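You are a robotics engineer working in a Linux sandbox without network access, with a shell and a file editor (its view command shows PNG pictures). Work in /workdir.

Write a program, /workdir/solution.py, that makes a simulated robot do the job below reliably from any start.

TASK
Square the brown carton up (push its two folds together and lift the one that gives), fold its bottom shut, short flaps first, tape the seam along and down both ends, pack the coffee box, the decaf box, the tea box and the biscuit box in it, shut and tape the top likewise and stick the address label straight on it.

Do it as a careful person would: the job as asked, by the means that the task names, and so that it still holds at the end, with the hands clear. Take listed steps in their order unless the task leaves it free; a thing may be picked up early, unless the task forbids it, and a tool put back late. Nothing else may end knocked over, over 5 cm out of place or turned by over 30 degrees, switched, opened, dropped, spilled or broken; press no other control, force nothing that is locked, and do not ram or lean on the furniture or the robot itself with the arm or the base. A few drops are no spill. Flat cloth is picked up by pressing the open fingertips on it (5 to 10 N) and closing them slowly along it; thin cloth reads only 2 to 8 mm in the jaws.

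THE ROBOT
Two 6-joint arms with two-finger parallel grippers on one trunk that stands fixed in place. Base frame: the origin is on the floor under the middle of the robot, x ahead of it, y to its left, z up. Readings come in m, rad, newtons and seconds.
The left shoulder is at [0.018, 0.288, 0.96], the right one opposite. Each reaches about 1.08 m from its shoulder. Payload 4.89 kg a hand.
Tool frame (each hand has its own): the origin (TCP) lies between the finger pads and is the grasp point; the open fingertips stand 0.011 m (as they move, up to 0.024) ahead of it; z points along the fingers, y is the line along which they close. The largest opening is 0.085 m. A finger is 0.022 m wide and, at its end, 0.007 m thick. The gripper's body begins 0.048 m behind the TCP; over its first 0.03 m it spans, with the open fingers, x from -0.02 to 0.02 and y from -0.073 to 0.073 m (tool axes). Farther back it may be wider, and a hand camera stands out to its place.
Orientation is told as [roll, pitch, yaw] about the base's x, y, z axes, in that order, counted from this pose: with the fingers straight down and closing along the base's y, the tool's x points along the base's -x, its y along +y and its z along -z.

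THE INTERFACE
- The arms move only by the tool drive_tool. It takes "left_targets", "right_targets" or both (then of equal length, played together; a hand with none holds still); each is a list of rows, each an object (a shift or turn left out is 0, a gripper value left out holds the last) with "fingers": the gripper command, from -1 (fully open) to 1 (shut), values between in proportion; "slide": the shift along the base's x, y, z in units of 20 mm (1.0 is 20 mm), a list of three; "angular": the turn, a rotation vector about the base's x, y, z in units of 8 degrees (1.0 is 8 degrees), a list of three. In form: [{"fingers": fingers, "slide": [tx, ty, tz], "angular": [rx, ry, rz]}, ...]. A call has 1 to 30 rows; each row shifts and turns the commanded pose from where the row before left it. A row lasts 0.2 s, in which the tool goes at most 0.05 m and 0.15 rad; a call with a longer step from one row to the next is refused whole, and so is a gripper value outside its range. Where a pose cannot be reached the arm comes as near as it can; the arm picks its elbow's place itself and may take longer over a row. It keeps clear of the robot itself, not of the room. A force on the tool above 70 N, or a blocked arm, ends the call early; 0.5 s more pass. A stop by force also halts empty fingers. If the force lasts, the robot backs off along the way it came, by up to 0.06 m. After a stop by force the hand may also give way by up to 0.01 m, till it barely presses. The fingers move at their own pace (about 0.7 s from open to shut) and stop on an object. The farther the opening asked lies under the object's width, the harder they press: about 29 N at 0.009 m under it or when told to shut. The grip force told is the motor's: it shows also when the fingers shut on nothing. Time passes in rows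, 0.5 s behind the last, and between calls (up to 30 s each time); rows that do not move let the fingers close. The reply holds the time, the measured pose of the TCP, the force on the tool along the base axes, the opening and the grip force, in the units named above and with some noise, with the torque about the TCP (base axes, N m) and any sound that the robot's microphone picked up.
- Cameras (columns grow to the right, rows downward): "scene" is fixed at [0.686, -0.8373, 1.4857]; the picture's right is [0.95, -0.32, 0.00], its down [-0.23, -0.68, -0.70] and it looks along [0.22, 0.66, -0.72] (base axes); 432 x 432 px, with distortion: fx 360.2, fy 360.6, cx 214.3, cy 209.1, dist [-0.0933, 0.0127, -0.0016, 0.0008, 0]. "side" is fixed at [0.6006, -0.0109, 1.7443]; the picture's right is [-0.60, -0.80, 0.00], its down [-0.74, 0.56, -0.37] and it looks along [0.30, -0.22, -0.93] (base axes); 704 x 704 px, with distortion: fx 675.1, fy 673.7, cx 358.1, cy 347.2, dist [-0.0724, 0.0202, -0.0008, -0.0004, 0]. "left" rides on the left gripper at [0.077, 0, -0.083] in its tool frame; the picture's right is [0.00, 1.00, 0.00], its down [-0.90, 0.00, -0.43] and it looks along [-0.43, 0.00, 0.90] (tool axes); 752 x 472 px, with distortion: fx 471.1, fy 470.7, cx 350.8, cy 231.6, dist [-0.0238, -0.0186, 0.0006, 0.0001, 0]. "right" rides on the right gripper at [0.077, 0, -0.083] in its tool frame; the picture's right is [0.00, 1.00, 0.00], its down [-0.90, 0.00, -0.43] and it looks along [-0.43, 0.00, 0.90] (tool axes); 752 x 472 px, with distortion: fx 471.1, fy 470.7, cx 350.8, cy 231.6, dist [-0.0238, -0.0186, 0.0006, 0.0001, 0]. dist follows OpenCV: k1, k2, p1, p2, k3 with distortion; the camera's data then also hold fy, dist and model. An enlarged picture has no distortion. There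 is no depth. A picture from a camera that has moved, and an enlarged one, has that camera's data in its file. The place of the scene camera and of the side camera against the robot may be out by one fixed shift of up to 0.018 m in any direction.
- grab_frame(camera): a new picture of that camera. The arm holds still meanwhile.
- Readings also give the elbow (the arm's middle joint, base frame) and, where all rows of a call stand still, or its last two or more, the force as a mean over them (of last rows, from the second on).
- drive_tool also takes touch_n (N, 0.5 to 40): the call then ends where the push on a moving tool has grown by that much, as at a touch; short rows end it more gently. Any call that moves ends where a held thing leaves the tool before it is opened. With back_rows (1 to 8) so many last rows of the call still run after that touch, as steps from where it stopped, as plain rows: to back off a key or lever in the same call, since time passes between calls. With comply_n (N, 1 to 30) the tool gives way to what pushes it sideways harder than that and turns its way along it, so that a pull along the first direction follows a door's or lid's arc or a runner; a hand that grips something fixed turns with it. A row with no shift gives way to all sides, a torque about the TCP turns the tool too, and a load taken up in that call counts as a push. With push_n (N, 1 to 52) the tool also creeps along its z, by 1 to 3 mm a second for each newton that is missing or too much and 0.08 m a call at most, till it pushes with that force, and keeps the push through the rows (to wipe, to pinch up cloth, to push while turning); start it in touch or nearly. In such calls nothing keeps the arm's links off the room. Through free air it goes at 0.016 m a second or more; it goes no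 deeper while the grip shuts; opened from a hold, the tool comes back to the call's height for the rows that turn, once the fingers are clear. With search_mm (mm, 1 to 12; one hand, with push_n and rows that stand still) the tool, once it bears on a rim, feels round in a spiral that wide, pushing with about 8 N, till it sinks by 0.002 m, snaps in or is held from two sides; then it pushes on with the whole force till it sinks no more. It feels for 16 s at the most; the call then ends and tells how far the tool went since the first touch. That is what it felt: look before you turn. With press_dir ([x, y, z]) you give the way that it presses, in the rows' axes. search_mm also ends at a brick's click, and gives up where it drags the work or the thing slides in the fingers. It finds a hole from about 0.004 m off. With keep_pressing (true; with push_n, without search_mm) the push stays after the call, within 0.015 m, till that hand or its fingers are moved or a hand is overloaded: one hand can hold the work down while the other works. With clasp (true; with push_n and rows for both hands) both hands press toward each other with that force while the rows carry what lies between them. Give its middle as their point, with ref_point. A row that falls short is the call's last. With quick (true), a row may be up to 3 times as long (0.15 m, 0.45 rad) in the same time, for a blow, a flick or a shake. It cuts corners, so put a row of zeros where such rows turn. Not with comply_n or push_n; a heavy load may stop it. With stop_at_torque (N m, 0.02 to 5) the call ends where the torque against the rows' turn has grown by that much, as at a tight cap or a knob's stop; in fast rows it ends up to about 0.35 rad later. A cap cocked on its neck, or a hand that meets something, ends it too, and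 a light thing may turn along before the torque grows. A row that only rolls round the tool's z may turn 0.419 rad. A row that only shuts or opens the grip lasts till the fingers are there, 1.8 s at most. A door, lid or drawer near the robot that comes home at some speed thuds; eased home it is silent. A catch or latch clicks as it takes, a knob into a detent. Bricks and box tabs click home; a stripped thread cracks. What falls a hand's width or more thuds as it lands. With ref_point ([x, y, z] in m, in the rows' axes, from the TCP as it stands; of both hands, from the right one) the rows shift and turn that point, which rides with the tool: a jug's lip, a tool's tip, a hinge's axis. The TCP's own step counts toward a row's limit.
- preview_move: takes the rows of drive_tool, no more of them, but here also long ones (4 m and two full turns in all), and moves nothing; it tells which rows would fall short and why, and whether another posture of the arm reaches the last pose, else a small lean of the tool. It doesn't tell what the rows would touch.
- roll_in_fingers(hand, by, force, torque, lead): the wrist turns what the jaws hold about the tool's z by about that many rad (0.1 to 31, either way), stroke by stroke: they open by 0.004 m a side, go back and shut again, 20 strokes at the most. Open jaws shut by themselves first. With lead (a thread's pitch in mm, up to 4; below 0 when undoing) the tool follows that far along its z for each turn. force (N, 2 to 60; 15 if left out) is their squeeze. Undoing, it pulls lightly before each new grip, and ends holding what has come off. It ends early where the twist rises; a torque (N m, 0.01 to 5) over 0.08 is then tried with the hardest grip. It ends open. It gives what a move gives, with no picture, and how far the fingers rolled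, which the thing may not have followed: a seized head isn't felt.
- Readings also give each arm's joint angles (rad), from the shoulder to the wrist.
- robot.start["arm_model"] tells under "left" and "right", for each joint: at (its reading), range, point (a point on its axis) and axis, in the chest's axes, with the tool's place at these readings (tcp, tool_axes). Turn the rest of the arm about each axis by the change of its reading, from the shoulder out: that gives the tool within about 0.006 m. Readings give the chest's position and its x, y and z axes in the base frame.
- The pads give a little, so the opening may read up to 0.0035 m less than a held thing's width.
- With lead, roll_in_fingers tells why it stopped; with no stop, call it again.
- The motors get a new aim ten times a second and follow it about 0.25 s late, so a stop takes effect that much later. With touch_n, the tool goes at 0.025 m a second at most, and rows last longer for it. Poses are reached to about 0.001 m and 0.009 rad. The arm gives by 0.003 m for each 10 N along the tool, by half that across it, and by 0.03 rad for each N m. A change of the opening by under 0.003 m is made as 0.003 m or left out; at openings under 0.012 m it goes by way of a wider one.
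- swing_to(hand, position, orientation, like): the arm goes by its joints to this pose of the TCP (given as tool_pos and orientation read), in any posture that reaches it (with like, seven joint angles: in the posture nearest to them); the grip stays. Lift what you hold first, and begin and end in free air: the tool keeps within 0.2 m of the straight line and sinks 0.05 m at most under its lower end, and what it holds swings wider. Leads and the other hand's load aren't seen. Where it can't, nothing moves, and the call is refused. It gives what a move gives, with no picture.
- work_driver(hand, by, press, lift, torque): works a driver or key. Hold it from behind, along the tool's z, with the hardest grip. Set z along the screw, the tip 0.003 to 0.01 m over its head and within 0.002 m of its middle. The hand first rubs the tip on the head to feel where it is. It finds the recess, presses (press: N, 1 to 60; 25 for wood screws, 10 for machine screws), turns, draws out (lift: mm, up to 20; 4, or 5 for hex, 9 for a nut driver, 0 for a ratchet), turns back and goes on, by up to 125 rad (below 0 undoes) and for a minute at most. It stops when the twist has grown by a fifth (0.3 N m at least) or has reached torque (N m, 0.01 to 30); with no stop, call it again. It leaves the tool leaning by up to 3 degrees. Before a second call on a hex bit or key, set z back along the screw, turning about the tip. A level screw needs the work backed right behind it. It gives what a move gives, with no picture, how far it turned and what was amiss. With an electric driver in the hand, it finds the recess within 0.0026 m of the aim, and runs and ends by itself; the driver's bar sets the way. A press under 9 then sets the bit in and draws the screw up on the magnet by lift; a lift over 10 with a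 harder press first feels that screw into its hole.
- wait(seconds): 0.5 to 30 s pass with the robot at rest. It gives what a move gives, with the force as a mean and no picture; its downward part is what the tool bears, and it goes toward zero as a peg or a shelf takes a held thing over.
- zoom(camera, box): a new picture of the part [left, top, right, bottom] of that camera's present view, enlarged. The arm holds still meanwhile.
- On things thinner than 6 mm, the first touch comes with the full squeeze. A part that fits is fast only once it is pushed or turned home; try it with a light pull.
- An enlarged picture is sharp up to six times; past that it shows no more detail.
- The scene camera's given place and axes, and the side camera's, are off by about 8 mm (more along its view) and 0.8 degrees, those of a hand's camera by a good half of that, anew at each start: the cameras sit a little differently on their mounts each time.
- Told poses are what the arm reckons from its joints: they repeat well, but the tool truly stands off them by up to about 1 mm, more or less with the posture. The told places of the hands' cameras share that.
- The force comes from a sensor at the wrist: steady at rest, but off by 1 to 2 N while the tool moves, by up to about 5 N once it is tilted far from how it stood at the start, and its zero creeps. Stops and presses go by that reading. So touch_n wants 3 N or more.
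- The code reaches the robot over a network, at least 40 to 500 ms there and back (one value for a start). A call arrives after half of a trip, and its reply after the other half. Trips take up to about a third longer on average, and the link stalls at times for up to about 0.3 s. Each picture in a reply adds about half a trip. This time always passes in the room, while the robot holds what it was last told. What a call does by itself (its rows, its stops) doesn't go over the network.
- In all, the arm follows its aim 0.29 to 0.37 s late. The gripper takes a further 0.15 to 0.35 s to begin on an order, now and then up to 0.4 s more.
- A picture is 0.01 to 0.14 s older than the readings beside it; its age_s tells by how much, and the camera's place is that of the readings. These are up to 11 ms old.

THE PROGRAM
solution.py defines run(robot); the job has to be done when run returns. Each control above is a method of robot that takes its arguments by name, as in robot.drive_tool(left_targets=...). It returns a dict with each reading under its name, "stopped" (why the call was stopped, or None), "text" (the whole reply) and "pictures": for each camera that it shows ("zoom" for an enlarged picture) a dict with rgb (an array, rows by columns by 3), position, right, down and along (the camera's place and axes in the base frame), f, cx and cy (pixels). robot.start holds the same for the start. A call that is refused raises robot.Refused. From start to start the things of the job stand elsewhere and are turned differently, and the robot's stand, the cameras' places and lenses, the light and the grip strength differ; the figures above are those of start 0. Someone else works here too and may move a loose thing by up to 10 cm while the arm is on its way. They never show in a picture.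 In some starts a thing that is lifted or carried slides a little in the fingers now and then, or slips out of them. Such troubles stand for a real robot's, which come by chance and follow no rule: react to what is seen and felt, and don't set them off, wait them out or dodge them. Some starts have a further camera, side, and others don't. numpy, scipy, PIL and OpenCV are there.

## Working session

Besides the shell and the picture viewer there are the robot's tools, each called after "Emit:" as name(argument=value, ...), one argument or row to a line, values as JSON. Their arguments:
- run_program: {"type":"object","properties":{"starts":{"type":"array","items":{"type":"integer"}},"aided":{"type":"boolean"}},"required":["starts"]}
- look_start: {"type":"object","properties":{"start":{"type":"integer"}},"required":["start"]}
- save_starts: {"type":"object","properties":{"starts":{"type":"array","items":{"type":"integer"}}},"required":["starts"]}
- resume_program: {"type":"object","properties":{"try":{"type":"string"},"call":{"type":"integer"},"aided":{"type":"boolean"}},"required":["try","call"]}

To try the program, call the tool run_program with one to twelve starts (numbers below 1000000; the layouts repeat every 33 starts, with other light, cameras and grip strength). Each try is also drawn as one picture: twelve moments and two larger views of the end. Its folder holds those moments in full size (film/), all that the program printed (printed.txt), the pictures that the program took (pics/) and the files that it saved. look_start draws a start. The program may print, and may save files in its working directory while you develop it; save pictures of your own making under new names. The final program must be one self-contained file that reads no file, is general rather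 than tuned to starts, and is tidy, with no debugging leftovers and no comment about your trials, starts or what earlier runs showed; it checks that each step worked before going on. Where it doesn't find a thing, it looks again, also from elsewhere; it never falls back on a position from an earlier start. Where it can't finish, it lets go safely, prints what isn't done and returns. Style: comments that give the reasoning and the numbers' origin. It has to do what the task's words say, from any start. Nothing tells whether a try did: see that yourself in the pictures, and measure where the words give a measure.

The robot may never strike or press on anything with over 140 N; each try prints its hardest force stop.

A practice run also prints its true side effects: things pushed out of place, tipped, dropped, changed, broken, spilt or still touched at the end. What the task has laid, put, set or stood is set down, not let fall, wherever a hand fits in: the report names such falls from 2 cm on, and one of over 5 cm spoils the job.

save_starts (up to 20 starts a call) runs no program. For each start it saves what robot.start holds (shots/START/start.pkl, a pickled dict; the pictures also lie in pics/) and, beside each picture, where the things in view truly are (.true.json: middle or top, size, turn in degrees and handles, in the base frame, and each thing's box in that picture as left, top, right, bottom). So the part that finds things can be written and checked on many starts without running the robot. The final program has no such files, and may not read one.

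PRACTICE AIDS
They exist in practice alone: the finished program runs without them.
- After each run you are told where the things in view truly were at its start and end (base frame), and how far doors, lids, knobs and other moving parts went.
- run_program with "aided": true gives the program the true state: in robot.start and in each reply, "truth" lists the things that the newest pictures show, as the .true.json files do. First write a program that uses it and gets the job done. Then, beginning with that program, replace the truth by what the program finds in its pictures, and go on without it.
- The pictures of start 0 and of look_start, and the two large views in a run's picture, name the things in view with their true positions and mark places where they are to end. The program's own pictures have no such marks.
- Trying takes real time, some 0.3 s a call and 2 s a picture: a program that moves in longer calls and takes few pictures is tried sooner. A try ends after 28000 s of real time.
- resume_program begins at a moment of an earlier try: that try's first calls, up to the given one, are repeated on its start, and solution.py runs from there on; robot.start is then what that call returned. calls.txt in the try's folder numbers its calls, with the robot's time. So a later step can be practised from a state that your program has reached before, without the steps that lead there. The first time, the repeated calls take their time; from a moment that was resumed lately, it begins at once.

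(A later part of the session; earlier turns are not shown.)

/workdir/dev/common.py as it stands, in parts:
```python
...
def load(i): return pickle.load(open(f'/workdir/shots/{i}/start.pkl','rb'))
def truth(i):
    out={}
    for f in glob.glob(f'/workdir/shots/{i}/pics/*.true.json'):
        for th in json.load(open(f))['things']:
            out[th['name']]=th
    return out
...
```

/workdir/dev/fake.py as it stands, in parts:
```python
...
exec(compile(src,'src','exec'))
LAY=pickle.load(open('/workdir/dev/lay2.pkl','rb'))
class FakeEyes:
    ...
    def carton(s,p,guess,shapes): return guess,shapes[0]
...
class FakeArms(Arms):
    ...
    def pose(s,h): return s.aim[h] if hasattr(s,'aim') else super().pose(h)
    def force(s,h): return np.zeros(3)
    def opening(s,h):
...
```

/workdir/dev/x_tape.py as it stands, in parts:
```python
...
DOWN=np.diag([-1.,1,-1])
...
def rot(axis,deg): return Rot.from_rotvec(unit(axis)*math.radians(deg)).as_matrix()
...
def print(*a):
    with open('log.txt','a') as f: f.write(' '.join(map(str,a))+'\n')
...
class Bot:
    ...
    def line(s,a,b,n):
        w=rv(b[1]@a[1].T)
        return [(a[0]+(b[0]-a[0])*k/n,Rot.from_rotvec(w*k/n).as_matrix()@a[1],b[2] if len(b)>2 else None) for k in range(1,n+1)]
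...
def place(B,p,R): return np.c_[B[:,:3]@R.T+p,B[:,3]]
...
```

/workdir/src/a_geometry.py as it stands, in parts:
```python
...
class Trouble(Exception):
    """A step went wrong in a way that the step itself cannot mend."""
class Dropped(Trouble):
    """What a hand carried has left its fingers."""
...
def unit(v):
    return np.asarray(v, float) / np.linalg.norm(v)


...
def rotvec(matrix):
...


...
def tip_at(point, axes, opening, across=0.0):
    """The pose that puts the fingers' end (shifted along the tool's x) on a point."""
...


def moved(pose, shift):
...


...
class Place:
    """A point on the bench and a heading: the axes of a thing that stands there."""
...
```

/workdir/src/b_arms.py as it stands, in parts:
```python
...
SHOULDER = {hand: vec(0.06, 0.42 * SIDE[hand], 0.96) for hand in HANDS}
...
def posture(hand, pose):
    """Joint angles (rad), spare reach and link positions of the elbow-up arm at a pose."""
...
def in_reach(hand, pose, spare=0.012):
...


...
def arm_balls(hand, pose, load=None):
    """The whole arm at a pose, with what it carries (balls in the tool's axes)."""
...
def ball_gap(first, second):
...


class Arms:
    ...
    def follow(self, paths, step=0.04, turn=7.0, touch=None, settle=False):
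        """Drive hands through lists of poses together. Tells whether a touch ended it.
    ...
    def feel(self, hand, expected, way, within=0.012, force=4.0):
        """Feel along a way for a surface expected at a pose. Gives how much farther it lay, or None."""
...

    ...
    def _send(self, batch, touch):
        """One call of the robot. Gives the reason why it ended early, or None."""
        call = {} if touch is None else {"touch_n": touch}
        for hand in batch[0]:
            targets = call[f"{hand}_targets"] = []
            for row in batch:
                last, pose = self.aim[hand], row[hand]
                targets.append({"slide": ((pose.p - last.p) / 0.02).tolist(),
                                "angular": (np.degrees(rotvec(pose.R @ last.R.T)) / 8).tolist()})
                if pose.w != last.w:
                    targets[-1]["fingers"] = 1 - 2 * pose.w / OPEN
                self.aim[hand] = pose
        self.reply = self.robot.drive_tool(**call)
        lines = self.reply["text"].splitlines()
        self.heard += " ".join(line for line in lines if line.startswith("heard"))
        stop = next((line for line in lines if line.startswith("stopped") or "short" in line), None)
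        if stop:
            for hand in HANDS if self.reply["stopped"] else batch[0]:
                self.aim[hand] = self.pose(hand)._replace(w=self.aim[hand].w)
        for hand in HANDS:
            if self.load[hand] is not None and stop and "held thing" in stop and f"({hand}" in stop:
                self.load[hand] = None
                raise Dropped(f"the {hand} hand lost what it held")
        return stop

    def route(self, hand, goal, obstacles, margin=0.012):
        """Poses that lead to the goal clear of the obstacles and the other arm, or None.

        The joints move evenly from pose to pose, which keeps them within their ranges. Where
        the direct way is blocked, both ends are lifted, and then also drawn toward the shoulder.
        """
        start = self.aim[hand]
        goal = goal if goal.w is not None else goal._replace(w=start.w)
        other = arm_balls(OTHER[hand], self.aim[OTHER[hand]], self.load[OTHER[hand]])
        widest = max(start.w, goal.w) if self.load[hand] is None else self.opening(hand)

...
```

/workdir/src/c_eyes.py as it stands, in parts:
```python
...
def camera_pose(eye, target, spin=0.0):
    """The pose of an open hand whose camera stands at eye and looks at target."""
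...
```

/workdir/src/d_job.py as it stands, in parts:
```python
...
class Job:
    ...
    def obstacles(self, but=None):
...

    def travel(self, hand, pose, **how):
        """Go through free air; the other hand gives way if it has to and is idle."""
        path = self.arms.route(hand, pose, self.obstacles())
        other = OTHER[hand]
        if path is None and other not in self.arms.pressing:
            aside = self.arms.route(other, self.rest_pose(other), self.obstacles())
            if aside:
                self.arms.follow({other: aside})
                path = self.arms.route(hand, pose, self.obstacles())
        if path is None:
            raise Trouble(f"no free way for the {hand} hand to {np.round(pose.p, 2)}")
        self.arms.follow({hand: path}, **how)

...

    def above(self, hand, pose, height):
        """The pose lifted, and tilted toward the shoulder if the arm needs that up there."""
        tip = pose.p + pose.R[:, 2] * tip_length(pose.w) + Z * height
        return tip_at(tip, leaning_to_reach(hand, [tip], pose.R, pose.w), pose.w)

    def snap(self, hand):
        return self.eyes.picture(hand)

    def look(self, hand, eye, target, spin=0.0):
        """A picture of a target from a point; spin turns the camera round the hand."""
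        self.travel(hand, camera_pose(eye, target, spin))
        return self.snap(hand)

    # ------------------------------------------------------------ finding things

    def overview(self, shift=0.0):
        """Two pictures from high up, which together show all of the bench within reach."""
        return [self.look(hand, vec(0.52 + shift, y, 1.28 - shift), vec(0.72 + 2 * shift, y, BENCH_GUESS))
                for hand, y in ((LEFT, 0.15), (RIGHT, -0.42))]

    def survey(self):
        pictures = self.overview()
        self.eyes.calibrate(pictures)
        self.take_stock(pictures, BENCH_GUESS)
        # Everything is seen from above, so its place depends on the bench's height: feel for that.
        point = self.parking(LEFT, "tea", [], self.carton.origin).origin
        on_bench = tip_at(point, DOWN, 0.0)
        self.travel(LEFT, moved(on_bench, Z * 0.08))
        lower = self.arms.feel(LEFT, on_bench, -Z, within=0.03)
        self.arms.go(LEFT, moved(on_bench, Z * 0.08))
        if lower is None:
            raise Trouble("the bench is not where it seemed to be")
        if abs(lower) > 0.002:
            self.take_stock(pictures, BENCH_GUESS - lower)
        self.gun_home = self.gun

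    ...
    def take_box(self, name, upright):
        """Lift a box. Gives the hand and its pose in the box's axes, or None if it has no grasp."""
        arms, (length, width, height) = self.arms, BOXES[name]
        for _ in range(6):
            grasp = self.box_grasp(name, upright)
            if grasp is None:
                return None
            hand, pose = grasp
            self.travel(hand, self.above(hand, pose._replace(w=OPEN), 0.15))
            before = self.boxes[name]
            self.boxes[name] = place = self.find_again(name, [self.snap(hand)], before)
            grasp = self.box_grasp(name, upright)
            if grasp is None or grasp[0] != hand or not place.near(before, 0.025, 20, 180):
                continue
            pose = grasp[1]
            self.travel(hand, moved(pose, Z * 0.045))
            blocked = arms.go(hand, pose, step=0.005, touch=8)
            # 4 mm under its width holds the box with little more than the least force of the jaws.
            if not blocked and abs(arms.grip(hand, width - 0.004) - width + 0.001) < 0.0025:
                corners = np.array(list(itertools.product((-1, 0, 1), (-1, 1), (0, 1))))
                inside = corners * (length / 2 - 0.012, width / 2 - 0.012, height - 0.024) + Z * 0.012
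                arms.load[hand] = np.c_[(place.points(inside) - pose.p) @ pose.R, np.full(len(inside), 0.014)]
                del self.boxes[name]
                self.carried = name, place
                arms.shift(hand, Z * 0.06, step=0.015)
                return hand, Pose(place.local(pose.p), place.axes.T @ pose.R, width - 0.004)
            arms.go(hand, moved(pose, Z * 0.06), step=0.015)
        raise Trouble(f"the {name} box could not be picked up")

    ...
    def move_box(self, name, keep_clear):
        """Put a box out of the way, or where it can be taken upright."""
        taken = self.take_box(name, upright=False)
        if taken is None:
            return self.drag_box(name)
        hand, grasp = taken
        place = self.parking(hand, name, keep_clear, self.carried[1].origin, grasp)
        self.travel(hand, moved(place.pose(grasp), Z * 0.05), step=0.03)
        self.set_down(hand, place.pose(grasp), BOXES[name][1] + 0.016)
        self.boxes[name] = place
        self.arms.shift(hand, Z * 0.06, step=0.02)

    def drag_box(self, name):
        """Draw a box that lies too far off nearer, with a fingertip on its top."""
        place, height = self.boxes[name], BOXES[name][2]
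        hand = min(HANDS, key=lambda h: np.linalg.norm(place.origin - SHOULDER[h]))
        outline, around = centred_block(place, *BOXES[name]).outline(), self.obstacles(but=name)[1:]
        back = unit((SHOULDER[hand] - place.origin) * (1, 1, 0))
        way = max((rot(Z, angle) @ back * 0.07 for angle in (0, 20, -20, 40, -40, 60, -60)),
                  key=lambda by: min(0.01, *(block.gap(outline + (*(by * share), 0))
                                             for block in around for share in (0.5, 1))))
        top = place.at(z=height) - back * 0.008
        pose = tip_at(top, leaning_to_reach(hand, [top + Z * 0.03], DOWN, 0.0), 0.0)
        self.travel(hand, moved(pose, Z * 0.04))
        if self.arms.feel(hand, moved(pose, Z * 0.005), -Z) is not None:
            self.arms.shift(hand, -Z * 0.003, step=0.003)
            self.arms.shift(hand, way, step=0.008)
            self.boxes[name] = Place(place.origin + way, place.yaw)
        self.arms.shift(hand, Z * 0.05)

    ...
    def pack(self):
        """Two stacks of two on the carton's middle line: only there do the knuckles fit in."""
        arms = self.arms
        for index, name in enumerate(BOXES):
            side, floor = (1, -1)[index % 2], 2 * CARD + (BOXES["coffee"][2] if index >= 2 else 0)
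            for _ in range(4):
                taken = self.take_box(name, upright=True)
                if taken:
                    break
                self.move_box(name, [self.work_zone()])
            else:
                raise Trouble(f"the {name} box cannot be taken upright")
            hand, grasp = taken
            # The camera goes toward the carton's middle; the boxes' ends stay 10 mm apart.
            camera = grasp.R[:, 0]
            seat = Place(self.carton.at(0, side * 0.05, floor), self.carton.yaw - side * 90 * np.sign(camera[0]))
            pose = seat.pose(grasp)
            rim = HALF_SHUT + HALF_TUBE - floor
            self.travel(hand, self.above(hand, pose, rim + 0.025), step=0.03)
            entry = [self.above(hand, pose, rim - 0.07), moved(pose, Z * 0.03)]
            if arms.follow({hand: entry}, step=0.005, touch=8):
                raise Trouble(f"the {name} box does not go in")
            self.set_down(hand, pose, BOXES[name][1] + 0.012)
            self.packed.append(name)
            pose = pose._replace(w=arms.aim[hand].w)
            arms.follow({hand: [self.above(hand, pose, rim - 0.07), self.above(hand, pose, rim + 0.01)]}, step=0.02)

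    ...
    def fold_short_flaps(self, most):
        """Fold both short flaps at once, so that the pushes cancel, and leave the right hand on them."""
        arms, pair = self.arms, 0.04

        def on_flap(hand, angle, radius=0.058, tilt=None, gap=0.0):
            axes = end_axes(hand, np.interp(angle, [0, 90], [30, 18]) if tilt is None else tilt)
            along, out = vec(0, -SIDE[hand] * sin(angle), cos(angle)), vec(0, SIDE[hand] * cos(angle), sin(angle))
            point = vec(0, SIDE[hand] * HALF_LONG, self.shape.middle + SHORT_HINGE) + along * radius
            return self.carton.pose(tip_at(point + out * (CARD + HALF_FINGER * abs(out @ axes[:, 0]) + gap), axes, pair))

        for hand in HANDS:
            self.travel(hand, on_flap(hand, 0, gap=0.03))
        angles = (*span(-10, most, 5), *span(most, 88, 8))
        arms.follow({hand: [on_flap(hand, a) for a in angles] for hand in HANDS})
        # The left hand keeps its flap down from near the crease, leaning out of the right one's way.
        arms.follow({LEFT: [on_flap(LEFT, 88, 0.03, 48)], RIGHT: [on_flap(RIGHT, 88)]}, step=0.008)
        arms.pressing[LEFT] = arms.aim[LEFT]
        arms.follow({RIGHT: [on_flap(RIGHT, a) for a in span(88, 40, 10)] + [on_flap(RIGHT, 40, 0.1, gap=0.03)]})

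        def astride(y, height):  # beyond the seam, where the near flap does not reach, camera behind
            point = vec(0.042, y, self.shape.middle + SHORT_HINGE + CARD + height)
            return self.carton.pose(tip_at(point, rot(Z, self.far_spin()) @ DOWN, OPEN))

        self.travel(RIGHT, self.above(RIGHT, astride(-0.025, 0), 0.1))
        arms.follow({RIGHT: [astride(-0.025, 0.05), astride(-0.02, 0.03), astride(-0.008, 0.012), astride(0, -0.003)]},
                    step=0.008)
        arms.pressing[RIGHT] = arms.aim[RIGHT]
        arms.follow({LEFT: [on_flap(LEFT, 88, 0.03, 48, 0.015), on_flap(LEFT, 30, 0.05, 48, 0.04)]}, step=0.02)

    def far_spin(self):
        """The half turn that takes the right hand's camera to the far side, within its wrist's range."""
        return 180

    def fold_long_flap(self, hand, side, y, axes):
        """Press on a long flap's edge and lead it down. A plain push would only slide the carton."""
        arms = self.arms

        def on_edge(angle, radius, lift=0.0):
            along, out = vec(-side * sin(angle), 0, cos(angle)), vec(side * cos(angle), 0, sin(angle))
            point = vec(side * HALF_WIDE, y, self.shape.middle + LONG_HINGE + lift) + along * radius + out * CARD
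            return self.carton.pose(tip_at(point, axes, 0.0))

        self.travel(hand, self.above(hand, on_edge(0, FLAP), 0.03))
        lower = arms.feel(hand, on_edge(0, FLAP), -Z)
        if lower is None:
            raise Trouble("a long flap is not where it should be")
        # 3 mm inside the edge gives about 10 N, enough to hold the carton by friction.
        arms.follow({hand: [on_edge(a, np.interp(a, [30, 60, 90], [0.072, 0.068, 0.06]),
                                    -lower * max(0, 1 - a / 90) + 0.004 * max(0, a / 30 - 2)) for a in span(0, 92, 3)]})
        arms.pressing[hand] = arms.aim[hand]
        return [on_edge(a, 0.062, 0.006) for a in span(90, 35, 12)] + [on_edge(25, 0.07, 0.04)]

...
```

```bash
cd /workdir; cat dev/x_long.py; echo ------; cat dev/x_roll.py | head -150; cat dev/mk.sh dev/l dev/mont.py; ls runs | tail -5
```

```text
def run(robot):
    b=Bot(robot); b.cams={'side':robot.grab_frame(camera='side')['pictures']['side']}
    F=rot(Z,9.6); ex,ey=F[:,0],F[:,1]; S=V(0.664,-0.1095,0.866)
    def look(): b.zoom('side',S+V(0,0,0.06),0.17); b.tr()
    b.go(left=(b.cmd[L][0]*V(1,1,0)+Z*1.07,),right=(b.cmd[R_][0]*V(1,1,0)+Z*1.09-ey*0.05,))
    RB=F@rot(Z,-179)@DOWN
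    hold=lambda z: (S+ex*0.042+Z*(0.047+0.0035+z+0.011),RB,0.085)
    def top(s,R,sig,r,dz=0):
        a=math.radians(sig); d=Z*math.cos(a)-s*ex*math.sin(a); n=s*ex*math.cos(a)+Z*math.sin(a)
        P=S+s*ex*0.075+Z*(0.051+dz)+d*r+n*0.0035
        return (P-R[:,2]*0.024,R,0)
    RA=F@rot(Y,-22)@DOWN
    b.go(left=hold(0.13),right=(top(-1,RA,0,0.075,0.06)[0]-ey*0.15,RA,0))
    b.go(left=hold(0.04)); b.go(left=hold(-0.003),step=0.008)
    b.go(right=top(-1,RA,0,0.075,0.06)); b.go(right=top(-1,RA,0,0.075,0.015)); look()
    b.go(right=top(-1,RA,0,0.075,-0.01),touch_n=4,step=0.004); dz=b.cmd[R_][0][2]-top(-1,RA,0,0.075)[0][2]; print('dz',dz); look()
    rr=lambda s: np.interp(s,[0,30,60,90],[0.072,0.072,0.066,0.052])
    for a0,a1 in ((0,10),(10,20),(20,35),(35,60),(60,92)):
        b.play({R_:[top(-1,RA,x,rr(x),dz*max(0,1-x/90)+0.004*max(0,(x-60)/30)) for x in steps(a0,a1,3)]},f'near{a1}'); look()
    b.go(left=hold(0.13),step=0.02); look()
    b.by(right=Z*0.08-ex*0.06,step=0.02); b.by(right=-ey*0.25); look()
    RF=F@DOWN
    b.go(left=(top(1,RF,0,0.075,0.06)[0],F@rot(Z,-90)@DOWN,0));b.go(left=top(1,RF,0,0.075,0.06)); b.go(left=top(1,RF,0,0.075,0.015))
    b.go(left=top(1,RF,0,0.075,-0.01),touch_n=4,step=0.004); dz=b.cmd[L][0][2]-top(1,RF,0,0.075)[0][2]; print('dz',dz); look()
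    for a0,a1 in ((0,10),(10,20),(20,35),(35,60),(60,92)):
        b.play({L:[top(1,RF,x,rr(x),dz*max(0,1-x/90)) for x in steps(a0,a1,3)]},f'far{a1}'); look()
    b.by(left=Z*0.08+ex*0.04,step=0.02); b.by(left=ey*0.2); look()
------
"""Exploration helpers (development only)."""
import numpy as np, cv2, math
from scipy.spatial.transform import Rotation as Rot
np.set_printoptions(precision=4,suppress=True,linewidth=160)
DOWN=np.diag([-1.,1,-1])
X,Y,Z=np.eye(3)
def V(*a): return np.array(a,float)
def unit(v): v=np.asarray(v,float); return v/np.linalg.norm(v)
def rot(axis,deg): return Rot.from_rotvec(unit(axis)*math.radians(deg)).as_matrix()
def frame(z,y):
    z=unit(z); y=unit(np.asarray(y,float)-z*np.dot(y,z)); return np.c_[np.cross(y,z),y,z]
def rv(R): return Rot.from_matrix(R).as_rotvec()
def rpy(R): return Rot.from_matrix(R@DOWN.T).as_euler('xyz')
def fing(w): return float(np.clip(1-2*w/0.085,-1,1))
L,R_='left','right'
def print(*a):
    with open('log.txt','a') as f: f.write(' '.join(map(str,a))+'\n')
def tipext(w): return float(np.interp(w,[0,0.02,0.04,0.06,0.085],[0.0241,0.0242,0.0224,0.019,0.011]))
class Bot:
    def __init__(s,robot):
        s.r=robot; s.last=robot.start; s.cmd={}; s.n=0
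        for h in (L,R_): s.sync(h)
    def pos(s,h): return np.array(s.last[h+'_tool_pos'])
    def ori(s,h): return Rot.from_euler('xyz',s.last[h+'_orientation']).as_matrix()@DOWN
    def force(s,h): return np.array(s.last[h+'_wrist_force'])
    def width(s,h): return s.last[h+'_gripper_width']
    def sync(s,h): s.cmd[h]=(s.pos(h),s.ori(h))
    def show(s,tag='',hands=(L,R_)):
        o=f"[{s.n}] {tag} t={s.last['t']}"
        for h in hands:
            o+=f" | {h[0].upper()} p={s.pos(h)} e={np.round((s.pos(h)-s.cmd[h][0])*1000).astype(int)} F={s.force(h)} w={s.width(h)}"
        print(o)
        extra=[l for l in s.last['text'].split('\n') if not l.startswith(('t:','left','right','chest'))]
        if extra: print('     >>',[e[:110] for e in extra])
    def rows(s,h,poses):
        p,R=s.cmd[h]; out=[]
        for e in poses:
            row={'slide':((e[0]-p)/0.02).tolist(),'angular':(np.degrees(rv(e[1]@R.T))/8).tolist()}
            if len(e)>2 and e[2] is not None: row['fingers']=fing(e[2])
            out.append(row); p,R=e[0],e[1]
        return out
    def play(s,paths,tag='',quiet=False,**kw):
        n=max(len(v) for v in paths.values())
        paths={h:list(v)+[v[-1]]*(n-len(v)) for h,v in paths.items()}
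        i=0
        while i<n:
            k=max(max(math.ceil(np.linalg.norm(v[i][0]-s.cmd[h][0])/0.045),math.ceil(np.linalg.norm(rv(v[i][1]@s.cmd[h][1].T))/0.14)) for h,v in paths.items())
            if k>1:
                paths={h:s.line(s.cmd[h],v[i],k)+v[i+1:] for h,v in paths.items()}; n+=k-1-i; i=0
            a={h+'_targets':s.rows(h,v[i:i+30]) for h,v in paths.items()}
            s.last=s.r.drive_tool(**a,**kw); s.n+=1
            for h,v in paths.items(): s.cmd[h]=tuple(v[i:i+30][-1][:2])
            st=s.last['stopped']
            if not quiet or st: s.show(tag,tuple(paths))
            far=any(np.linalg.norm(s.pos(h)-s.cmd[h][0])>0.03 for h in paths)
            if st or 'push_n' in kw or far:
                for h in paths: s.sync(h)
                if st and 'held thing' in s.last['text']:
                    import re
                    i+=max(1,int(re.search(r'row (\d+)',s.last['text']).group(1))-1); continue
                if st: return st
            i+=30
    def line(s,a,b,n):
        w=rv(b[1]@a[1].T)
        return [(a[0]+(b[0]-a[0])*k/n,Rot.from_rotvec(w*k/n).as_matrix()@a[1],b[2] if len(b)>2 else None) for k in range(1,n+1)]
    def go(s,left=None,right=None,step=0.04,turn=0.13,tag='go',**kw):
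        g={}
        for h,t in ((L,left),(R_,right)):
            if t is not None:
                t=list(t)+[None]*(3-len(t))
                g[h]=(np.asarray(t[0],float) if t[0] is not None else s.cmd[h][0],t[1] if t[1] is not None else s.cmd[h][1],t[2])
        n=max(max(1,math.ceil(np.linalg.norm(t[0]-s.cmd[h][0])/step),math.ceil(np.linalg.norm(rv(t[1]@s.cmd[h][1].T))/turn)) for h,t in g.items())
        return s.play({h:s.line(s.cmd[h],t,n) for h,t in g.items()},tag,**kw)
    def by(s,left=None,right=None,**kw):
        return s.go(left=None if left is None else (s.cmd[L][0]+np.asarray(left),),right=None if right is None else (s.cmd[R_][0]+np.asarray(right),),**kw)
    def grip(s,left=None,right=None):
        s.play({h:[(*s.cmd[h],w)] for h,w in ((L,left),(R_,right)) if w is not None},'grip')
    def wait(s,t):
        s.last=s.r.wait(seconds=t); s.n+=1; s.show('wait')
    def pic(s,cam):
        r=s.r.grab_frame(camera=cam); s.n+=1; s.truth=r.get('truth',[]); return r['pictures'][cam]
    def zoom(s,cam,P,half):
        p=s.cams[cam]
        c=np.array([p['right'],p['down'],p['along']])@(np.asarray(P)-p['position'])
        u,v=p['f']*c[0]/c[2]+p['cx'], p['f']*c[1]/c[2]+p['cy']; h=p['f']*half/c[2]
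        H,W=p['rgb'].shape[:2]
        u=np.clip(u,h,W-h); v=np.clip(v,h,H-h)
        r=s.r.zoom(camera=cam,box=[int(u-h),int(v-h),int(u+h),int(v+h)]); s.n+=1; s.truth=r.get('truth',[]); return r['pictures']['zoom']
    def tr(s,word='carton'):
        sh=lambda n:''.join(w[0].upper() if k else w[:2] for k,w in enumerate(n.replace('brown carton','').split())) or 'C'
        print('   truth:',' '.join(f"{sh(t['name'])}="+(f"{t['now']:.0f}" if 'now' in t else f"{t.get('centre',t.get('top'))}y{t.get('yaw')}t{t.get('tilt')}") for t in sorted(s.truth,key=lambda t:('now' in t,t['name'])) if word in t['name']))
def look_pose(cam_pos,target,right):
    """tool pose that puts the hand camera at cam_pos looking at target"""
    a=unit(np.asarray(target,float)-cam_pos); r=unit(np.asarray(right,float)-a*np.dot(right,a)); d=np.cross(a,r)
    C=np.c_[r,d,a]; Ct=np.c_[[0,1,0],[-0.9021,0,-0.4315],[-0.4315,0,0.9021]]
    R=Rot.from_matrix(C@Ct.T).as_matrix()
    return np.asarray(cam_pos,float)-R@V(0.077,0,-0.083),R
A1,A2,D4,D5,D6=0.4254,0.3920,0.1340,0.1000,0.2420
QLO=V(-2.967,-1.658,0.035,-1.152,-2.967,-3.054); QHI=V(2.967,1.955,2.862,4.765,2.967,3.054)
def ik(h,p,R,flip=False):
    s=1 if h==R_ else -1
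    z=R[:,2]; w=p-D6*z-V(0.06,-0.42*s,0.96); r=math.hypot(w[0],w[1])
    psi=math.atan2(w[1],w[0])-s*math.asin(min(1,D4/r))
    u=V(math.cos(psi),math.sin(psi),0); n=np.cross(Z,u)
    q5=math.acos(np.clip(s*z@n,-1,1))*(-1 if flip else 1)
    d=(z-s*n*math.cos(q5))/(math.sin(q5) or 1e-9)
    phi=math.atan2(-d@u,-d[2]); e=math.cos(phi)*u-math.sin(phi)*Z
    w1=w-D5*e; a,b=w1@u,w1[2]; D=math.hypot(a,b)
    q3=math.acos(np.clip((D*D-A1*A1-A2*A2)/(2*A1*A2),-1,1))
    q2=math.atan2(a,b)-math.atan2(A2*math.sin(q3),A1+A2*math.cos(q3))
    q4=(q2+q3-phi+1.337)%(2*math.pi)-1.337
    q6=s*math.atan2(-R[:,0]@np.cross(z,e),-R[:,0]@e)
    o=V(0.06,-0.42*s,0.96)
    el=o+A1*(math.sin(q2)*u+math.cos(q2)*Z)
    return dict(q=V(s*psi,q2,q3,q4,q5,q6),slack=A1+A2-D,wrist=w+o,w1=w1+o,w1out=w1+o-s*n*0.127,elbow=el+s*n*0.007,n=n*s)
def gun(C,al,tcp=V(0.0383,0,0.0035),d=Y):
    a=math.radians(al); gx=-Z*math.cos(a)+d*math.sin(a); gy=-Z*math.sin(a)-d*math.cos(a); gz=np.cross(gx,gy)
    Gm=np.c_[gx,gy,gz]
    return (C+Gm@(tcp-V(0.241,-0.033,0)),np.c_[-gx,gy,-gz])
TZ=0.74
def pusher(h,F,tilt,roll=0):
    """tool leaning outward by tilt from the short wall's plane, finger pair along the wall"""
    s=1 if h==L else -1
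    return F@rot(Y,roll)@rot(X,-s*tilt)@rot(Z,-s*90)@DOWN
def edge(P,R,w): return (P-R@V(-0.011,0,tipext(w)),R,w)
def bear(P,n,R,w):
    """pose whose fingertips bear on the plane through P with inward normal n, contact line at P"""
    return (P-R@V(0.011*np.clip(n@R[:,0]/0.15,-1,1),0,tipext(w)),R,w)
def steps(a,b,d): return np.linspace(a,b,int(abs(b-a)/d)+2)
def carton(b):
    t=[t for t in b.truth if t['name']=='brown carton'][0]
    return V(*t['centre']),t['yaw']

def flap_tip(H,out,sig,R,w,r=0.058,gap=0):
    a=math.radians(sig); d=Z*math.cos(a)-out*math.sin(a); o=out*math.cos(a)+Z*math.sin(a)
    half=0.011*abs(o@R[:,0])+(w/2+0.007)*abs(o@R[:,1])
    return (H+d*r+o*(0.0035+half+gap)-R[:,2]*tipext(w),R,w)
def now(b,name): return [t['now'] for t in b.truth if t['name'].endswith(name)][0]
def run(robot):
    b=Bot(robot); b.cams={'side':robot.grab_frame(camera='side')['pictures']['side']}
    O=V(0.668,-0.135,TZ); F=rot(Z,9); ex,ey=F[:,0],F[:,1]; w=0.05
    def look(z=0.08): b.zoom('side',O+V(0,0,z),0.22); b.tr()
    A=V(0.6499,-0.0194,0.74); B=A-ey*0.22+Z*0.0035
    def right(a,rad=0.147):
        r=math.radians(a); return edge(B+rad*(Z*math.sin(r)-ey*math.cos(r)),pusher(R_,F,12),w)
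    for a0,a1 in ((112,131),(131,60)):
        b.play({R_:[right(a) for a in steps(a0,a1,4)]},f'to{a1}'); look()
    b.by(right=-ey*0.03+Z*0.03); b.wait(3); look()
    C,yaw=carton(b); a=math.radians(now(b,'left wall')); F=rot(Z,yaw+90); ex,ey=F[:,0],F[:,1]
    M=C-ey*0.075*math.cos(a)+Z*(0.075*math.sin(a)+0.0017)
#!/bin/bash
# mk.sh : solution.py = xlib + stdin
cat /workdir/dev/xlib.py - > /workdir/solution.py; python3 -m py_compile /workdir/solution.py
#!/bin/bash
d=$(ls -dt /workdir/runs/*/ | head -1); echo $d; cut -c1-${W:-210} $d/log.txt | tail -${1:-40}
import sys,glob,cv2,numpy as np,os
# usage: mont.py run cols cell [filter...]  -> /workdir/m.png
run=sys.argv[1]
if run=='last': run=sorted(glob.glob('/workdir/runs/*'),key=os.path.getmtime)[-1]
elif not os.path.isdir(run): run=glob.glob(f'/workdir/runs/{run}*')[0]
cols=int(sys.argv[2]); cell=int(sys.argv[3]); flt=sys.argv[4:]
fs=[f for f in sorted(glob.glob(run+'/pics/*.png')) if not os.path.basename(f).startswith('000')]
if flt==['film']: fs=sorted(glob.glob(run+'/film/*.png'))
elif flt:
    def ok(f):
        b=os.path.basename(f); n=int(b.split('_')[0])
        for x in flt:
            if '-' in x:
                a,c=x.split('-')
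                if int(a)<=n<=int(c): return True
            elif x.isdigit():
                if int(x)==n: return True
            elif x in b: return True
        return False
    fs=[f for f in fs if ok(f)]
ims=[cv2.imread(f) for f in fs]
ch=int(cell*max(i.shape[0]/i.shape[1] for i in ims))
out=[]
for f,im in zip(fs,ims):
    k=min(cell/im.shape[1],ch/im.shape[0]); im=cv2.resize(im,None,fx=k,fy=k,interpolation=cv2.INTER_AREA if k<1 else cv2.INTER_CUBIC)
    c=np.zeros((ch,cell,3),np.uint8); c[:im.shape[0],:im.shape[1]]=im[:ch,:cell]
    cv2.putText(c,os.path.basename(f)[:-4],(4,16),0,0.55,(0,255,255),2); out.append(c)
while len(out)%cols: out.append(out[0]*0)
cv2.imwrite('/workdir/m.png',np.vstack([np.hstack(out[i:i+cols]) for i in range(0,len(out),cols)]))
print(run,len(fs))
032_start10
033_start10
034_start10
035_start10
036_start10
```

View /workdir/start0/pics/000_side.png

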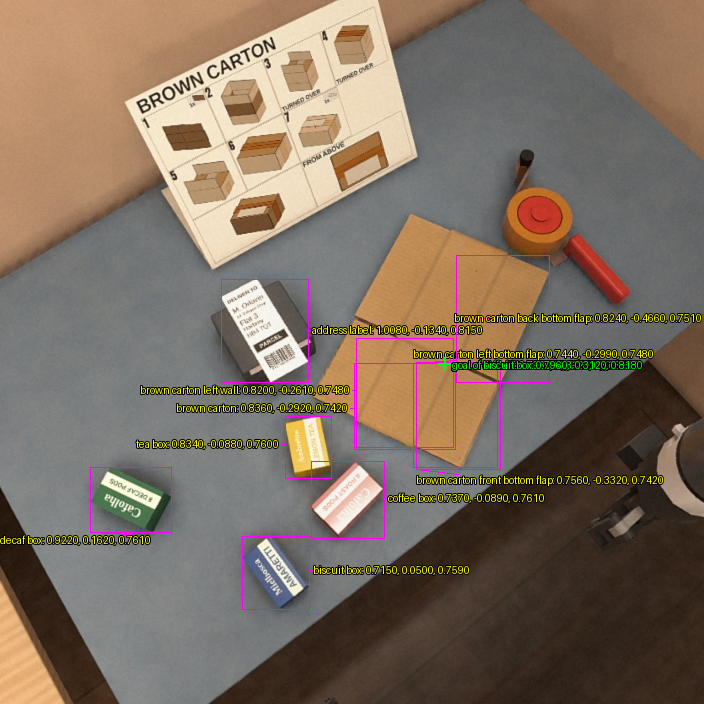

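```bash
cd /workdir; python3 - <<'E'
import sys; sys.path.insert(0,'dev')
from common import *
T=truth(10)
for k,v in T.items(): print({a:b for a,b in v.items() if a not in('box',)})
L=pickle.load(open('dev/layouts.pkl','rb')); print(type(L), L[0])
s=load(10); print(s['text'][:300]); print({k:(v if k!='rgb' else v.shape) for k,v in s['pictures']['left'].items()})
E
ls runs/034_start10 runs/034_start10/pics | head -30; grep -h truth runs/031*/log.txt runs/019*/log.txt | tail -8 | cut -c1-300; grep -h ">>" runs/0[23]*/log.txt | sed 's/[0-9.]\+/N/g' | sort | uniq -c | sort -rn | head -20 | cut -c1-260
```

```text
{'name': 'brown carton', 'centre': [0.668, -0.135, 0.742], 'size': [0.22, 0.101, 0.004], 'yaw': -81.0, 'tilt': 0, 'foot_top_z': [0.74, 0.743]}
{'name': 'coffee box', 'centre': [0.874, 0.213, 0.761], 'size': [0.09, 0.056, 0.042], 'yaw': 178.0, 'tilt': 0, 'foot_top_z': [0.74, 0.782]}
{'name': 'brown carton inside', 'top': [0.623, -0.142, 0.818], 'size': [0.208, 0.138], 'yaw': -81.0}
{'name': 'decaf box', 'centre': [0.603, 0.089, 0.761], 'size': [0.09, 0.056, 0.042], 'yaw': -105.0, 'tilt': 0, 'foot_top_z': [0.74, 0.782]}
{'name': 'tea box', 'centre': [0.734, 0.113, 0.76], 'size': [0.075, 0.052, 0.04], 'yaw': -42.0, 'tilt': 0, 'foot_top_z': [0.74, 0.78]}
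{'name': 'biscuit box', 'centre': [0.618, 0.244, 0.759], 'size': [0.085, 0.048, 0.038], 'yaw': -51.0, 'tilt': 0, 'foot_top_z': [0.74, 0.778]}
{'name': 'address label', 'centre': [0.91, 0.062, 0.815], 'size': [0.062, 0.16, 0.0], 'yaw': -69.0, 'tilt': 0, 'foot_top_z': [0.814, 0.816]}
{'name': 'brown carton back wall', 'centre': [0.691, -0.284, 0.751], 'moves': 'turns', 'axis': [-0.99, -0.15, 0.0], 'pivot': [0.708, -0.392, 0.749], 'now': 178.0, 'shut_open': [90.0, 0.0]}
{'name': 'brown carton right wall', 'centre': [0.696, -0.318, 0.744], 'moves': 'turns', 'axis': [-0.99, -0.15, 0.0], 'pivot': [0.685, -0.244, 0.743], 'now': 2.0, 'shut_open': [90.0, 0.0]}
{'name': 'brown carton back bottom flap', 'centre': [0.603, -0.297, 0.751], 'handles': [[0.579, -0.337, 0.751]], 'moves': 'turns', 'axis': [0.15, -0.99, 0.0], 'pivot': [0.641, -0.291, 0.751], 'now': 0.0, 'shut_open': [90.0, 0.0]}
{'name': 'brown carton right bottom flap', 'centre': [0.612, -0.331, 0.744], 'handles': [[0.579, -0.312, 0.744]], 'moves': 'turns', 'axis': [-0.15, 0.99, -0.03], 'pivot': [0.65, -0.326, 0.744], 'now': -0.0, 'shut_open': [90.0, 0.0]}
{'name': 'brown carton back top flap', 'centre': [0.778, -0.27, 0.751], 'handles': [[0.808, -0.265, 0.751]], 'moves': 'turns', 'axis': [-0.15, 0.99, 0.0], 'pivot': [0.741, -0.276, 0.751], 'now': 0.0, 'shut_open': [90.0, 0.0]}
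{'name': 'brown carton front bottom flap', 'centre': [0.58, -0.149, 0.742], 'handles': [[0.545, -0.119, 0.742]], 'moves': 'turns', 'axis': [-0.15, 0.99, 0.0], 'pivot': [0.617, -0.143, 0.742], 'now': 0.0, 'shut_open': [90.0, 0.0]}
{'name': 'brown carton left wall', 'centre': [0.662, -0.101, 0.748], 'moves': 'turns', 'axis': [-0.99, -0.15, 0.0], 'pivot': [0.674, -0.175, 0.749], 'now': 2.0, 'shut_open': [90.0, 0.0]}
{'name': 'brown carton front top flap', 'centre': [0.755, -0.122, 0.742], 'handles': [[0.785, -0.117, 0.742]], 'moves': 'turns', 'axis': [0.15, -0.99, 0.0], 'pivot': [0.718, -0.128, 0.742], 'now': 0.0, 'shut_open': [90.0, 0.0]}
{'name': 'brown carton left bottom flap', 'centre': [0.578, -0.114, 0.748], 'handles': [[0.552, -0.142, 0.749]], 'moves': 'turns', 'axis': [0.15, -0.99, 0.03], 'pivot': [0.616, -0.108, 0.748], 'now': 0.0, 'shut_open': [90.0, 0.0]}
<class 'dict'> {'edge': np.float64(0.63), 'brown carton': (0.836, -0.292, -63.0), 'coffee box': (0.737, -0.089, 99.0), 'decaf box': (0.922, 0.162, 30.0), 'tea box': (0.834, -0.088, -24.0), 'biscuit box': (0.715, 0.05, 2.0), 'address label': (1.008, -0.134, -95.0)}
t: 0.0
left_tool_pos: [0.6858, 0.2767, 1.0118]
left_orientation: [0.0, 0.0, 0.0]
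left_wrist_force: [0.0, 0.0, 0.0]
left_ft_torque: [0.0, 0.0, 0.0]
left_gripper_width: 0.0852
left_grasp_force: 0.1
left_joint angles: [0.014, 0.36, 0.0, 1.478, 1.838, 1.571, 0.014]
left_elbow: [0.2101, 0.411, 1.3579]
ri
{'position': array([0.6093, 0.2773, 1.0944]), 'right': array([ 9.e-04,  1.e+00, -3.e-04]), 'down': array([ 9.026e-01, -7.000e-04,  4.305e-01]), 'along': array([ 4.305e-01, -7.000e-04, -9.026e-01]), 'f': 471.1, 'cx': 350.8, 'cy': 231.6, 'fy': 470.7, 'dist': array([-0.0238, -0.0186,  0.0006,  0.0001,  0.    ]), 'model': 'radial', 'age_s': 0.03, 'rgb': (472, 752, 3)}
runs/034_start10:
calls.txt
film
film.png
log.txt
pics
printed.txt
solution.py

runs/034_start10/pics:
144_side.json
144_side.png
145_scene.json
145_scene.png
146_right.json
146_right.png
150_right.json
150_right.png
152_zoom.json
152_zoom.png
154_zoom.json
154_zoom.png
172_zoom.json
172_zoom.png
179_zoom.json
179_zoom.png
182_left.json
182_left.png
186_zoom.json
186_zoom.png
   truth: C=[0.586, -0.108, 0.867]y-81.0t90 in=[0.662, -0.096, 0.911]y-81.0tNone baBF=0 baW=98 frBF=0 leBF=0 leTF=0 leW=82 riBF=1 riTF=-0 riW=82
   truth: C=[0.586, -0.107, 0.866]y-81.0t90 in=[0.662, -0.095, 0.911]y-81.0tNone baBF=0 baW=98 frBF=0 leBF=0 leTF=0 leW=82 riBF=1 riTF=-0 riW=82
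   truth: C=[0.588, -0.12, 0.866]y-81.0t90 in=[0.664, -0.108, 0.911]y-81.0tNone baBF=0 baW=90 frBF=0 leBF=28 leTF=0 leW=90 riBF=30 riTF=-0 riW=90
   truth: C=[0.588, -0.121, 0.866]y-81.0t90 in=[0.664, -0.108, 0.911]y-81.0tNone baBF=0 baW=91 frBF=0 leBF=57 leTF=0 leW=89 riBF=60 riTF=-0 riW=89
   truth: C=[0.589, -0.121, 0.866]y-80.0t90 in=[0.664, -0.108, 0.911]y-80.0tNone baBF=0 baW=91 frBF=0 leBF=87 leTF=0 leW=89 riBF=87 riTF=-0 riW=89
   truth: C=[0.588, -0.121, 0.866]y-80.0t90 in=[0.664, -0.108, 0.911]y-80.0tNone baBF=0 baW=91 frBF=0 leBF=113 leTF=0 leW=89 riBF=110 riTF=-0 riW=89
   truth: C=[0.588, -0.121, 0.866]y-80.0t90 in=[0.664, -0.108, 0.911]y-80.0tNone baBF=0 baW=91 frBF=0 leBF=134 leTF=0 leW=89 riBF=129 riTF=-0 riW=89
   truth: C=[0.588, -0.12, 0.866]y-80.0t90 in=[0.664, -0.106, 0.911]y-80.0tNone baBF=0 baW=93 frBF=0 leBF=71 leTF=0 leW=87 riBF=75 riTF=-0 riW=87
     30      >> ['heard: rip']
      8      >> ['heard: snap']
      6      >> ['heard: rip, rip']
      5      >> ['stopped in row N (right hand): the force on the tool changed by as much as was asked; the commanded pose now l']
      4      >> ['the left forearm leant on something, up to N N']
      3      >> ['stops so far: N, the hardest at N N']
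      3      >> ['stops so far: N, the hardest at N N', 'stopped in row N (left hand): the force on the tool passed its limit at N N (the readings are from after the ']
      3      >> ['stopped in row N (right hand): the force on the tool changed by as much as was asked; the commanded pose now ']
      2      >> ['stopped in row N (left hand): the held thing left the tool; the commanded pose is now the measured one']
      2      >> ['heard: rip', 'stopped in row N (right hand): the force on the tool changed by as much as was asked; the commanded pose now l']
      2      >> ['heard: rip', 'stopped in row N (left hand): the held thing left the tool; the commanded pose is now the measured one']
      1      >> ['stops so far: N, the hardest at N N', 'stopped in row N (right hand): the force on the tool passed its limit at N N (the readings are from after the']
      1      >> ['stops so far: N, the hardest at N N', 'stopped in row N (right hand): the force on the tool passed its limit at N N (the readings are from after th']
      1      >> ['stops so far: N, the hardest at N N', 'stopped in row N (right hand): the force on the tool changed by as much as was asked; the commanded pose now l']
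      1      >> ['stopped in row N (left hand): the force on the tool changed by as much as was asked; the commanded pose now li']
      1      >> ['heard: thud', 'stopped in row N (right hand): the held thing left the tool; the commanded pose is now the measured one']
      1      >> ['heard: snap, thud, thud', 'stopped in row N (right hand): the held thing left the tool; the commanded pose is now the measured one']
      1      >> ['heard: snap, rip, rip']
      1      >> ['heard: snap', 'stopped in row N (left hand): the held thing left the tool; the commanded pose is now the measured one']
      1      >> ['heard: rip', 'stopped in row N (right hand): the force on the tool changed by as much as was asked; the commanded pose now ']
```

```bash
cd /workdir; python3 - <<'E'
import re,pickle
L=pickle.load(open('dev/lay2.pkl','rb'))
for i,e in {11:.58,22:.56,17:.635,16:.53,18:.53,24:.505,30:.525}.items():
    L[i]['edge']=e
    g=L[i]['gun']
    if not 0.08<g[0]-e<0.22: L[i]['gun']=(e+0.15,g[1],0)
for i in (5,16,22,24,26): L[i]['left']=max(0.4,max(L[i][n][1] for n in('coffee','decaf','tea','biscuit','label'))+0.12); L[i]['right']=L[i]['left']-1.25
L[0]['gun']=(0.76,-0.62,0)
for i in (11,21,17): L[i]['gun']=(L[i]['edge']+0.15,L[i]['flat'][1]-0.31,0)
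pickle.dump(L,open('dev/lay2.pkl','wb'))

s=open('src/b_arms.py').read()
s=s.replace('''        stop = next((line for line in lines if line.startswith("stopped") or "short" in line), None)
        if stop:
            for hand in HANDS if self.reply["stopped"] else batch[0]:
                self.aim[hand] = self.pose(hand)._replace(w=self.aim[hand].w)
        for hand in HANDS:
            if self.load[hand] is not None and stop and "held thing" in stop and f"({hand}" in stop:
                self.load[hand] = None
                raise Dropped(f"the {hand} hand lost what it held")
        return stop
''','''        stop = next((line for line in lines if line.startswith("stopped")), None)
        for hand in HANDS if stop else ():
            self.aim[hand] = self.pose(hand)._replace(w=self.aim[hand].w)
        for hand in HANDS:
            if self.load[hand] is not None and stop and "held thing" in stop and f"({hand}" in stop:
                self.load[hand] = None
                raise Dropped(f"the {hand} hand lost what it held")
        return stop

    def arrived(self, hand):
        """Whether a hand in free air is where it was sent. A row that falls short is not reported."""
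        pose, aim = self.pose(hand), self.aim[hand]
        if np.linalg.norm(pose.p - aim.p) < 0.005 and np.linalg.norm(rotvec(pose.R @ aim.R.T)) < 0.04:
            return True
        self.aim[hand] = pose._replace(w=aim.w)
        return False
''')
s=s.replace('''    def route(self, hand, goal, obstacles, margin=0.012):
        """Poses that lead to the goal clear of the obstacles and the other arm, or None.
''','''    def apart(self, hand, pose):
        """The gap that the other arm leaves to a hand at a pose."""
        return ball_gap(arm_balls(hand, pose._replace(w=self.aim[hand].w if pose.w is None else pose.w), self.load[hand]),
                        arm_balls(OTHER[hand], self.aim[OTHER[hand]], self.load[OTHER[hand]]))

    def route(self, hand, goal, obstacles, margin=0.012):
        """Poses that lead to the goal clear of the obstacles and the other arm, or None.
''')
open('src/b_arms.py','w').write(s)

s=open('src/d_job.py').read()
old=s[s.index('    def travel(self'):s.index('    def above(self')]
new='''    def travel(self, hand, pose, room=0.02, **how):
        """Go through free air. The other hand, if idle, gives way where it leaves too little room."""
        arms, other = self.arms, OTHER[hand]
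        for _ in range(3):
            path = arms.route(hand, pose, self.obstacles())
            if (path is None or arms.apart(hand, pose) < room) and other not in arms.pressing:
                self.rest(other)
                path = arms.route(hand, pose, self.obstacles())
            if path is None:
                break
            arms.follow({hand: path}, **how)
            if arms.arrived(hand):
                return
        raise Trouble(f"no free way for the {hand} hand to {np.round(pose.p, 2)}")

    def rest(self, hand):
        path = self.arms.route(hand, Pose(vec(0.48, 0.42 * SIDE[hand], 1.15), DOWN), self.obstacles())
        if path:
            self.arms.follow({hand: path})
            self.arms.arrived(hand)

'''
s=s.replace(old,new)
old=s[s.index('    def look(self'):s.index('    # ------------------------------------------------------------ finding things')]
new='''    def look(self, hand, eye, target, spin=0.0):
        """A picture of a target from a point, or from as near to it as the arm reaches."""
        back = unit((SHOULDER[hand] - eye) * (1, 1, 0))
        for drawn in np.arange(0, 0.4, 0.03):
            pose = camera_pose(eye + back * drawn, target, spin)
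            if in_reach(hand, pose, 0.02):
                break
        self.travel(hand, pose, room=0.05)
        return self.snap(hand)

'''
s=s.replace(old,new)
s=s.replace('self.travel(hand, self.above(hand, pose._replace(w=OPEN), 0.15))','self.travel(hand, self.above(hand, pose._replace(w=OPEN), 0.15), room=0.2)')
s=s.replace('self.travel(hand, moved(pose, Z * 0.045))','self.travel(hand, moved(pose, Z * 0.045), room=0.08)')
s=s.replace('self.travel(hand, moved(place.pose(grasp), Z * 0.05), step=0.03)','self.travel(hand, moved(place.pose(grasp), Z * 0.05), room=0.08, step=0.03)')
s=s.replace('self.travel(hand, self.above(hand, pose, rim + 0.025), step=0.03)','self.travel(hand, self.above(hand, pose, rim + 0.025), room=0.15, step=0.03)')
s=s.replace('''        self.travel(hand, moved(pose, Z * 0.04))
        if self.arms.feel(hand, moved(pose, Z * 0.005), -Z)''','''        self.travel(hand, moved(pose, Z * 0.04), room=0.15)
        if self.arms.feel(hand, moved(pose, Z * 0.005), -Z)''')
s=s.replace('self.travel(LEFT, moved(on_bench, Z * 0.08))','self.travel(LEFT, moved(on_bench, Z * 0.08), room=0.12)')
old=s[s.index('        def astride(y, height):'):s.index('        self.travel(RIGHT, self.above(RIGHT, astride')]
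new='''        def astride(y, height):  # beyond the seam, where the near flap does not reach
            point = vec(0.042, y, self.shape.middle + SHORT_HINGE + CARD + height)
            return self.carton.pose(tip_at(point, rot(Z, spin) @ DOWN, OPEN))

        # The camera goes behind, as nearly as the wrist's range allows.
        for spin in (180, 185, 175, 190, 170, 195, 165, 200, 160):
            if all(in_reach(RIGHT, astride(y, 0)) and abs(posture(RIGHT, astride(y, 0)).q[5]) < 2.91 for y in (0, -0.025)):
                break
'''
s=s.replace(old,new)
old=s[s.index('    def far_spin(self)'):s.index('    def fold_long_flap')]
s=s.replace(old,'')
open('src/d_job.py','w').write(s)
E
sed -i 's/    def force(s,h): return np.zeros(3)/    def force(s,h): return np.zeros(3)\n    def arrived(s,h): return True/' dev/fake.py
time timeout 560 python3 dev/fake.py 0 1 2 3 4 5 6 7 10 12 29 2>&1 | cut -c1-260
```

```text
0 e=0.64 y0=-0.12 mc,mt,mb n=277 12s arms=-8@fold_long_fl hand-fixed=-7@grip | ok
1 e=0.48 y0=-0.15 mt n=264 10s arms=-8@fold_long_fl hand-fixed=-7@grip | ok
2 e=0.58 y0=-0.19 mb n=256 10s arms=-15@fold_long_fl hand-fixed=-7@grip | ok
3 e=0.49 y0=-0.18 mt n=258 9s arms=-10@fold_long_fl hand-fixed=-7@grip | ok
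4 e=0.60 y0=-0.16 mc,md,mb n=280 10s arms=-10@fold_long_fl hand-fixed=-7@grip | ok
5 e=0.53 y0=-0.08 md,mt n=231 10s arms=-3@fold_long_fl hand-fixed=-7@grip | tape the top: no free way for the right hand to [ 0.66 -0.24  0.99] tape>lay_tape>travel
6 e=0.63 y0=-0.13 mc,md,dd,md n=274 10s arms=-9@fold_long_fl hand-fixed=-7@grip | ok
7 e=0.58 y0=-0.18 mc,md,dd,md,mt n=283 13s arms=-13@fold_long_fl hand-fixed=-7@grip | ok
10 e=0.54 y0=-0.19  n=252 10s arms=-14@fold_long_fl hand-fixed=-7@grip | ok
12 e=0.60 y0=-0.07 mc n=260 10s arms=-4@fold_long_fl arm-obst=-4@bring_flat hand-fixed=-7@grip | ok
29 e=0.69 y0=-0.06 mc,md,mt,mb n=134 10s slack=-37@roll joint=-50@roll arms=-6@fold_long_fl hand-fixed=-7@grip | tape the bottom: no free way for the left hand to [0.83 0.04 0.98] tape>lay_tape>travel
real	1m0.558s
user	1m53.577s
sys	0m0.315s
```

```bash
cd /workdir; cat > /tmp/s1.py <<'E'
import sys; sys.path.insert(0,'/workdir/dev')
from fake import *
def on_edge(C,mid,side,y,axes,angle,radius):
    along,out=vec(-side*sin(angle),0,cos(angle)),vec(side*cos(angle),0,sin(angle))
    return C.pose(tip_at(vec(side*HALF_WIDE,y,mid+LONG_HINGE)+along*radius+out*CARD,axes,0.0))
def astride(hand,C,mid,y=0,x=0.042):
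    for spin in (180,185,175,190,170,195,165,200,160):
        p=C.pose(tip_at(vec(x,y,mid+SHORT_HINGE+CARD),rot(Z,spin)@DOWN,OPEN))
        if in_reach(hand,p) and abs(posture(hand,p).q[5])<2.91: return p,spin
    return p,None
C=Place((0.664,-0.1095,0.74),9.6)
h,sp=astride(LEFT,C,0.126); print('run023',sp,[round(1000*ball_gap(arm_balls(LEFT,h),arm_balls(RIGHT,on_edge(C,0.126,-1,0,rot(Y,-22)@DOWN,a,r)))) for a,r in((0,.075),(60,.066),(92,.052))])
spots=[(0.57,-0.15),(0.58,-0.19),(0.62,-0.08),(0.67,-0.19),(0.73,-0.12),(0.775,-0.06)]
res=[]
for y,rx,ry,sp in itertools.product((0.03,0.05,0.07),(0,-12,-24),(-22,-30,-38),(0,-30,-60,-90,30)):
    ax=rot(X,rx)@rot(Y,ry)@rot(Z,sp)@DOWN; g=[];ok=True
    for s in spots:
        C=Place((*s,0.74),17); h,spin=astride(RIGHT,C,0.126); B=arm_balls(RIGHT,h)
        P=[on_edge(C,0.126,-1,y,ax,a,r) for a,r in((0,.1),(60,.068),(92,.06))]
        ok&=all(in_reach(LEFT,p) for p in P); g.append(min(ball_gap(arm_balls(LEFT,p),B) for p in P))
    if ok: res.append((round(min(g)*1000),y,rx,ry,sp))
res.sort(reverse=True); print(res[:12]); print([r for r in res if r[4]==0][:14])
print([astride(RIGHT,Place((*s,0.74),17),0.126)[1] for s in spots])
E
python3 /tmp/s1.py
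```

```text
run023 180 [29, 7, -4]
[(28, 0.07, -24, -38, -30), (27, 0.07, -24, -30, -30), (27, 0.07, -24, -38, 0), (27, 0.07, -24, -38, -60), (26, 0.07, -12, -38, 0), (26, 0.07, -24, -22, -30), (26, 0.07, -24, -38, -90), (25, 0.07, -12, -38, -90), (25, 0.07, -24, -30, -90), (24, 0.05, -24, -38, 0), (22, 0.07, -24, -30, 0), (22, 0.07, -24, -38, 30)]
[(27, 0.07, -24, -38, 0), (26, 0.07, -12, -38, 0), (24, 0.05, -24, -38, 0), (22, 0.07, -24, -30, 0), (20, 0.03, -24, -38, 0), (14, 0.07, -12, -30, 0), (14, 0.05, -12, -38, 0), (13, 0.07, -24, -22, 0), (12, 0.05, -24, -30, 0), (10, 0.07, 0, -38, 0), (6, 0.03, -24, -30, 0), (2, 0.07, -12, -22, 0), (2, 0.05, -24, -22, 0), (1, 0.05, -12, -30, 0)]
[195, 190, 165, 190, 195, 195]
```

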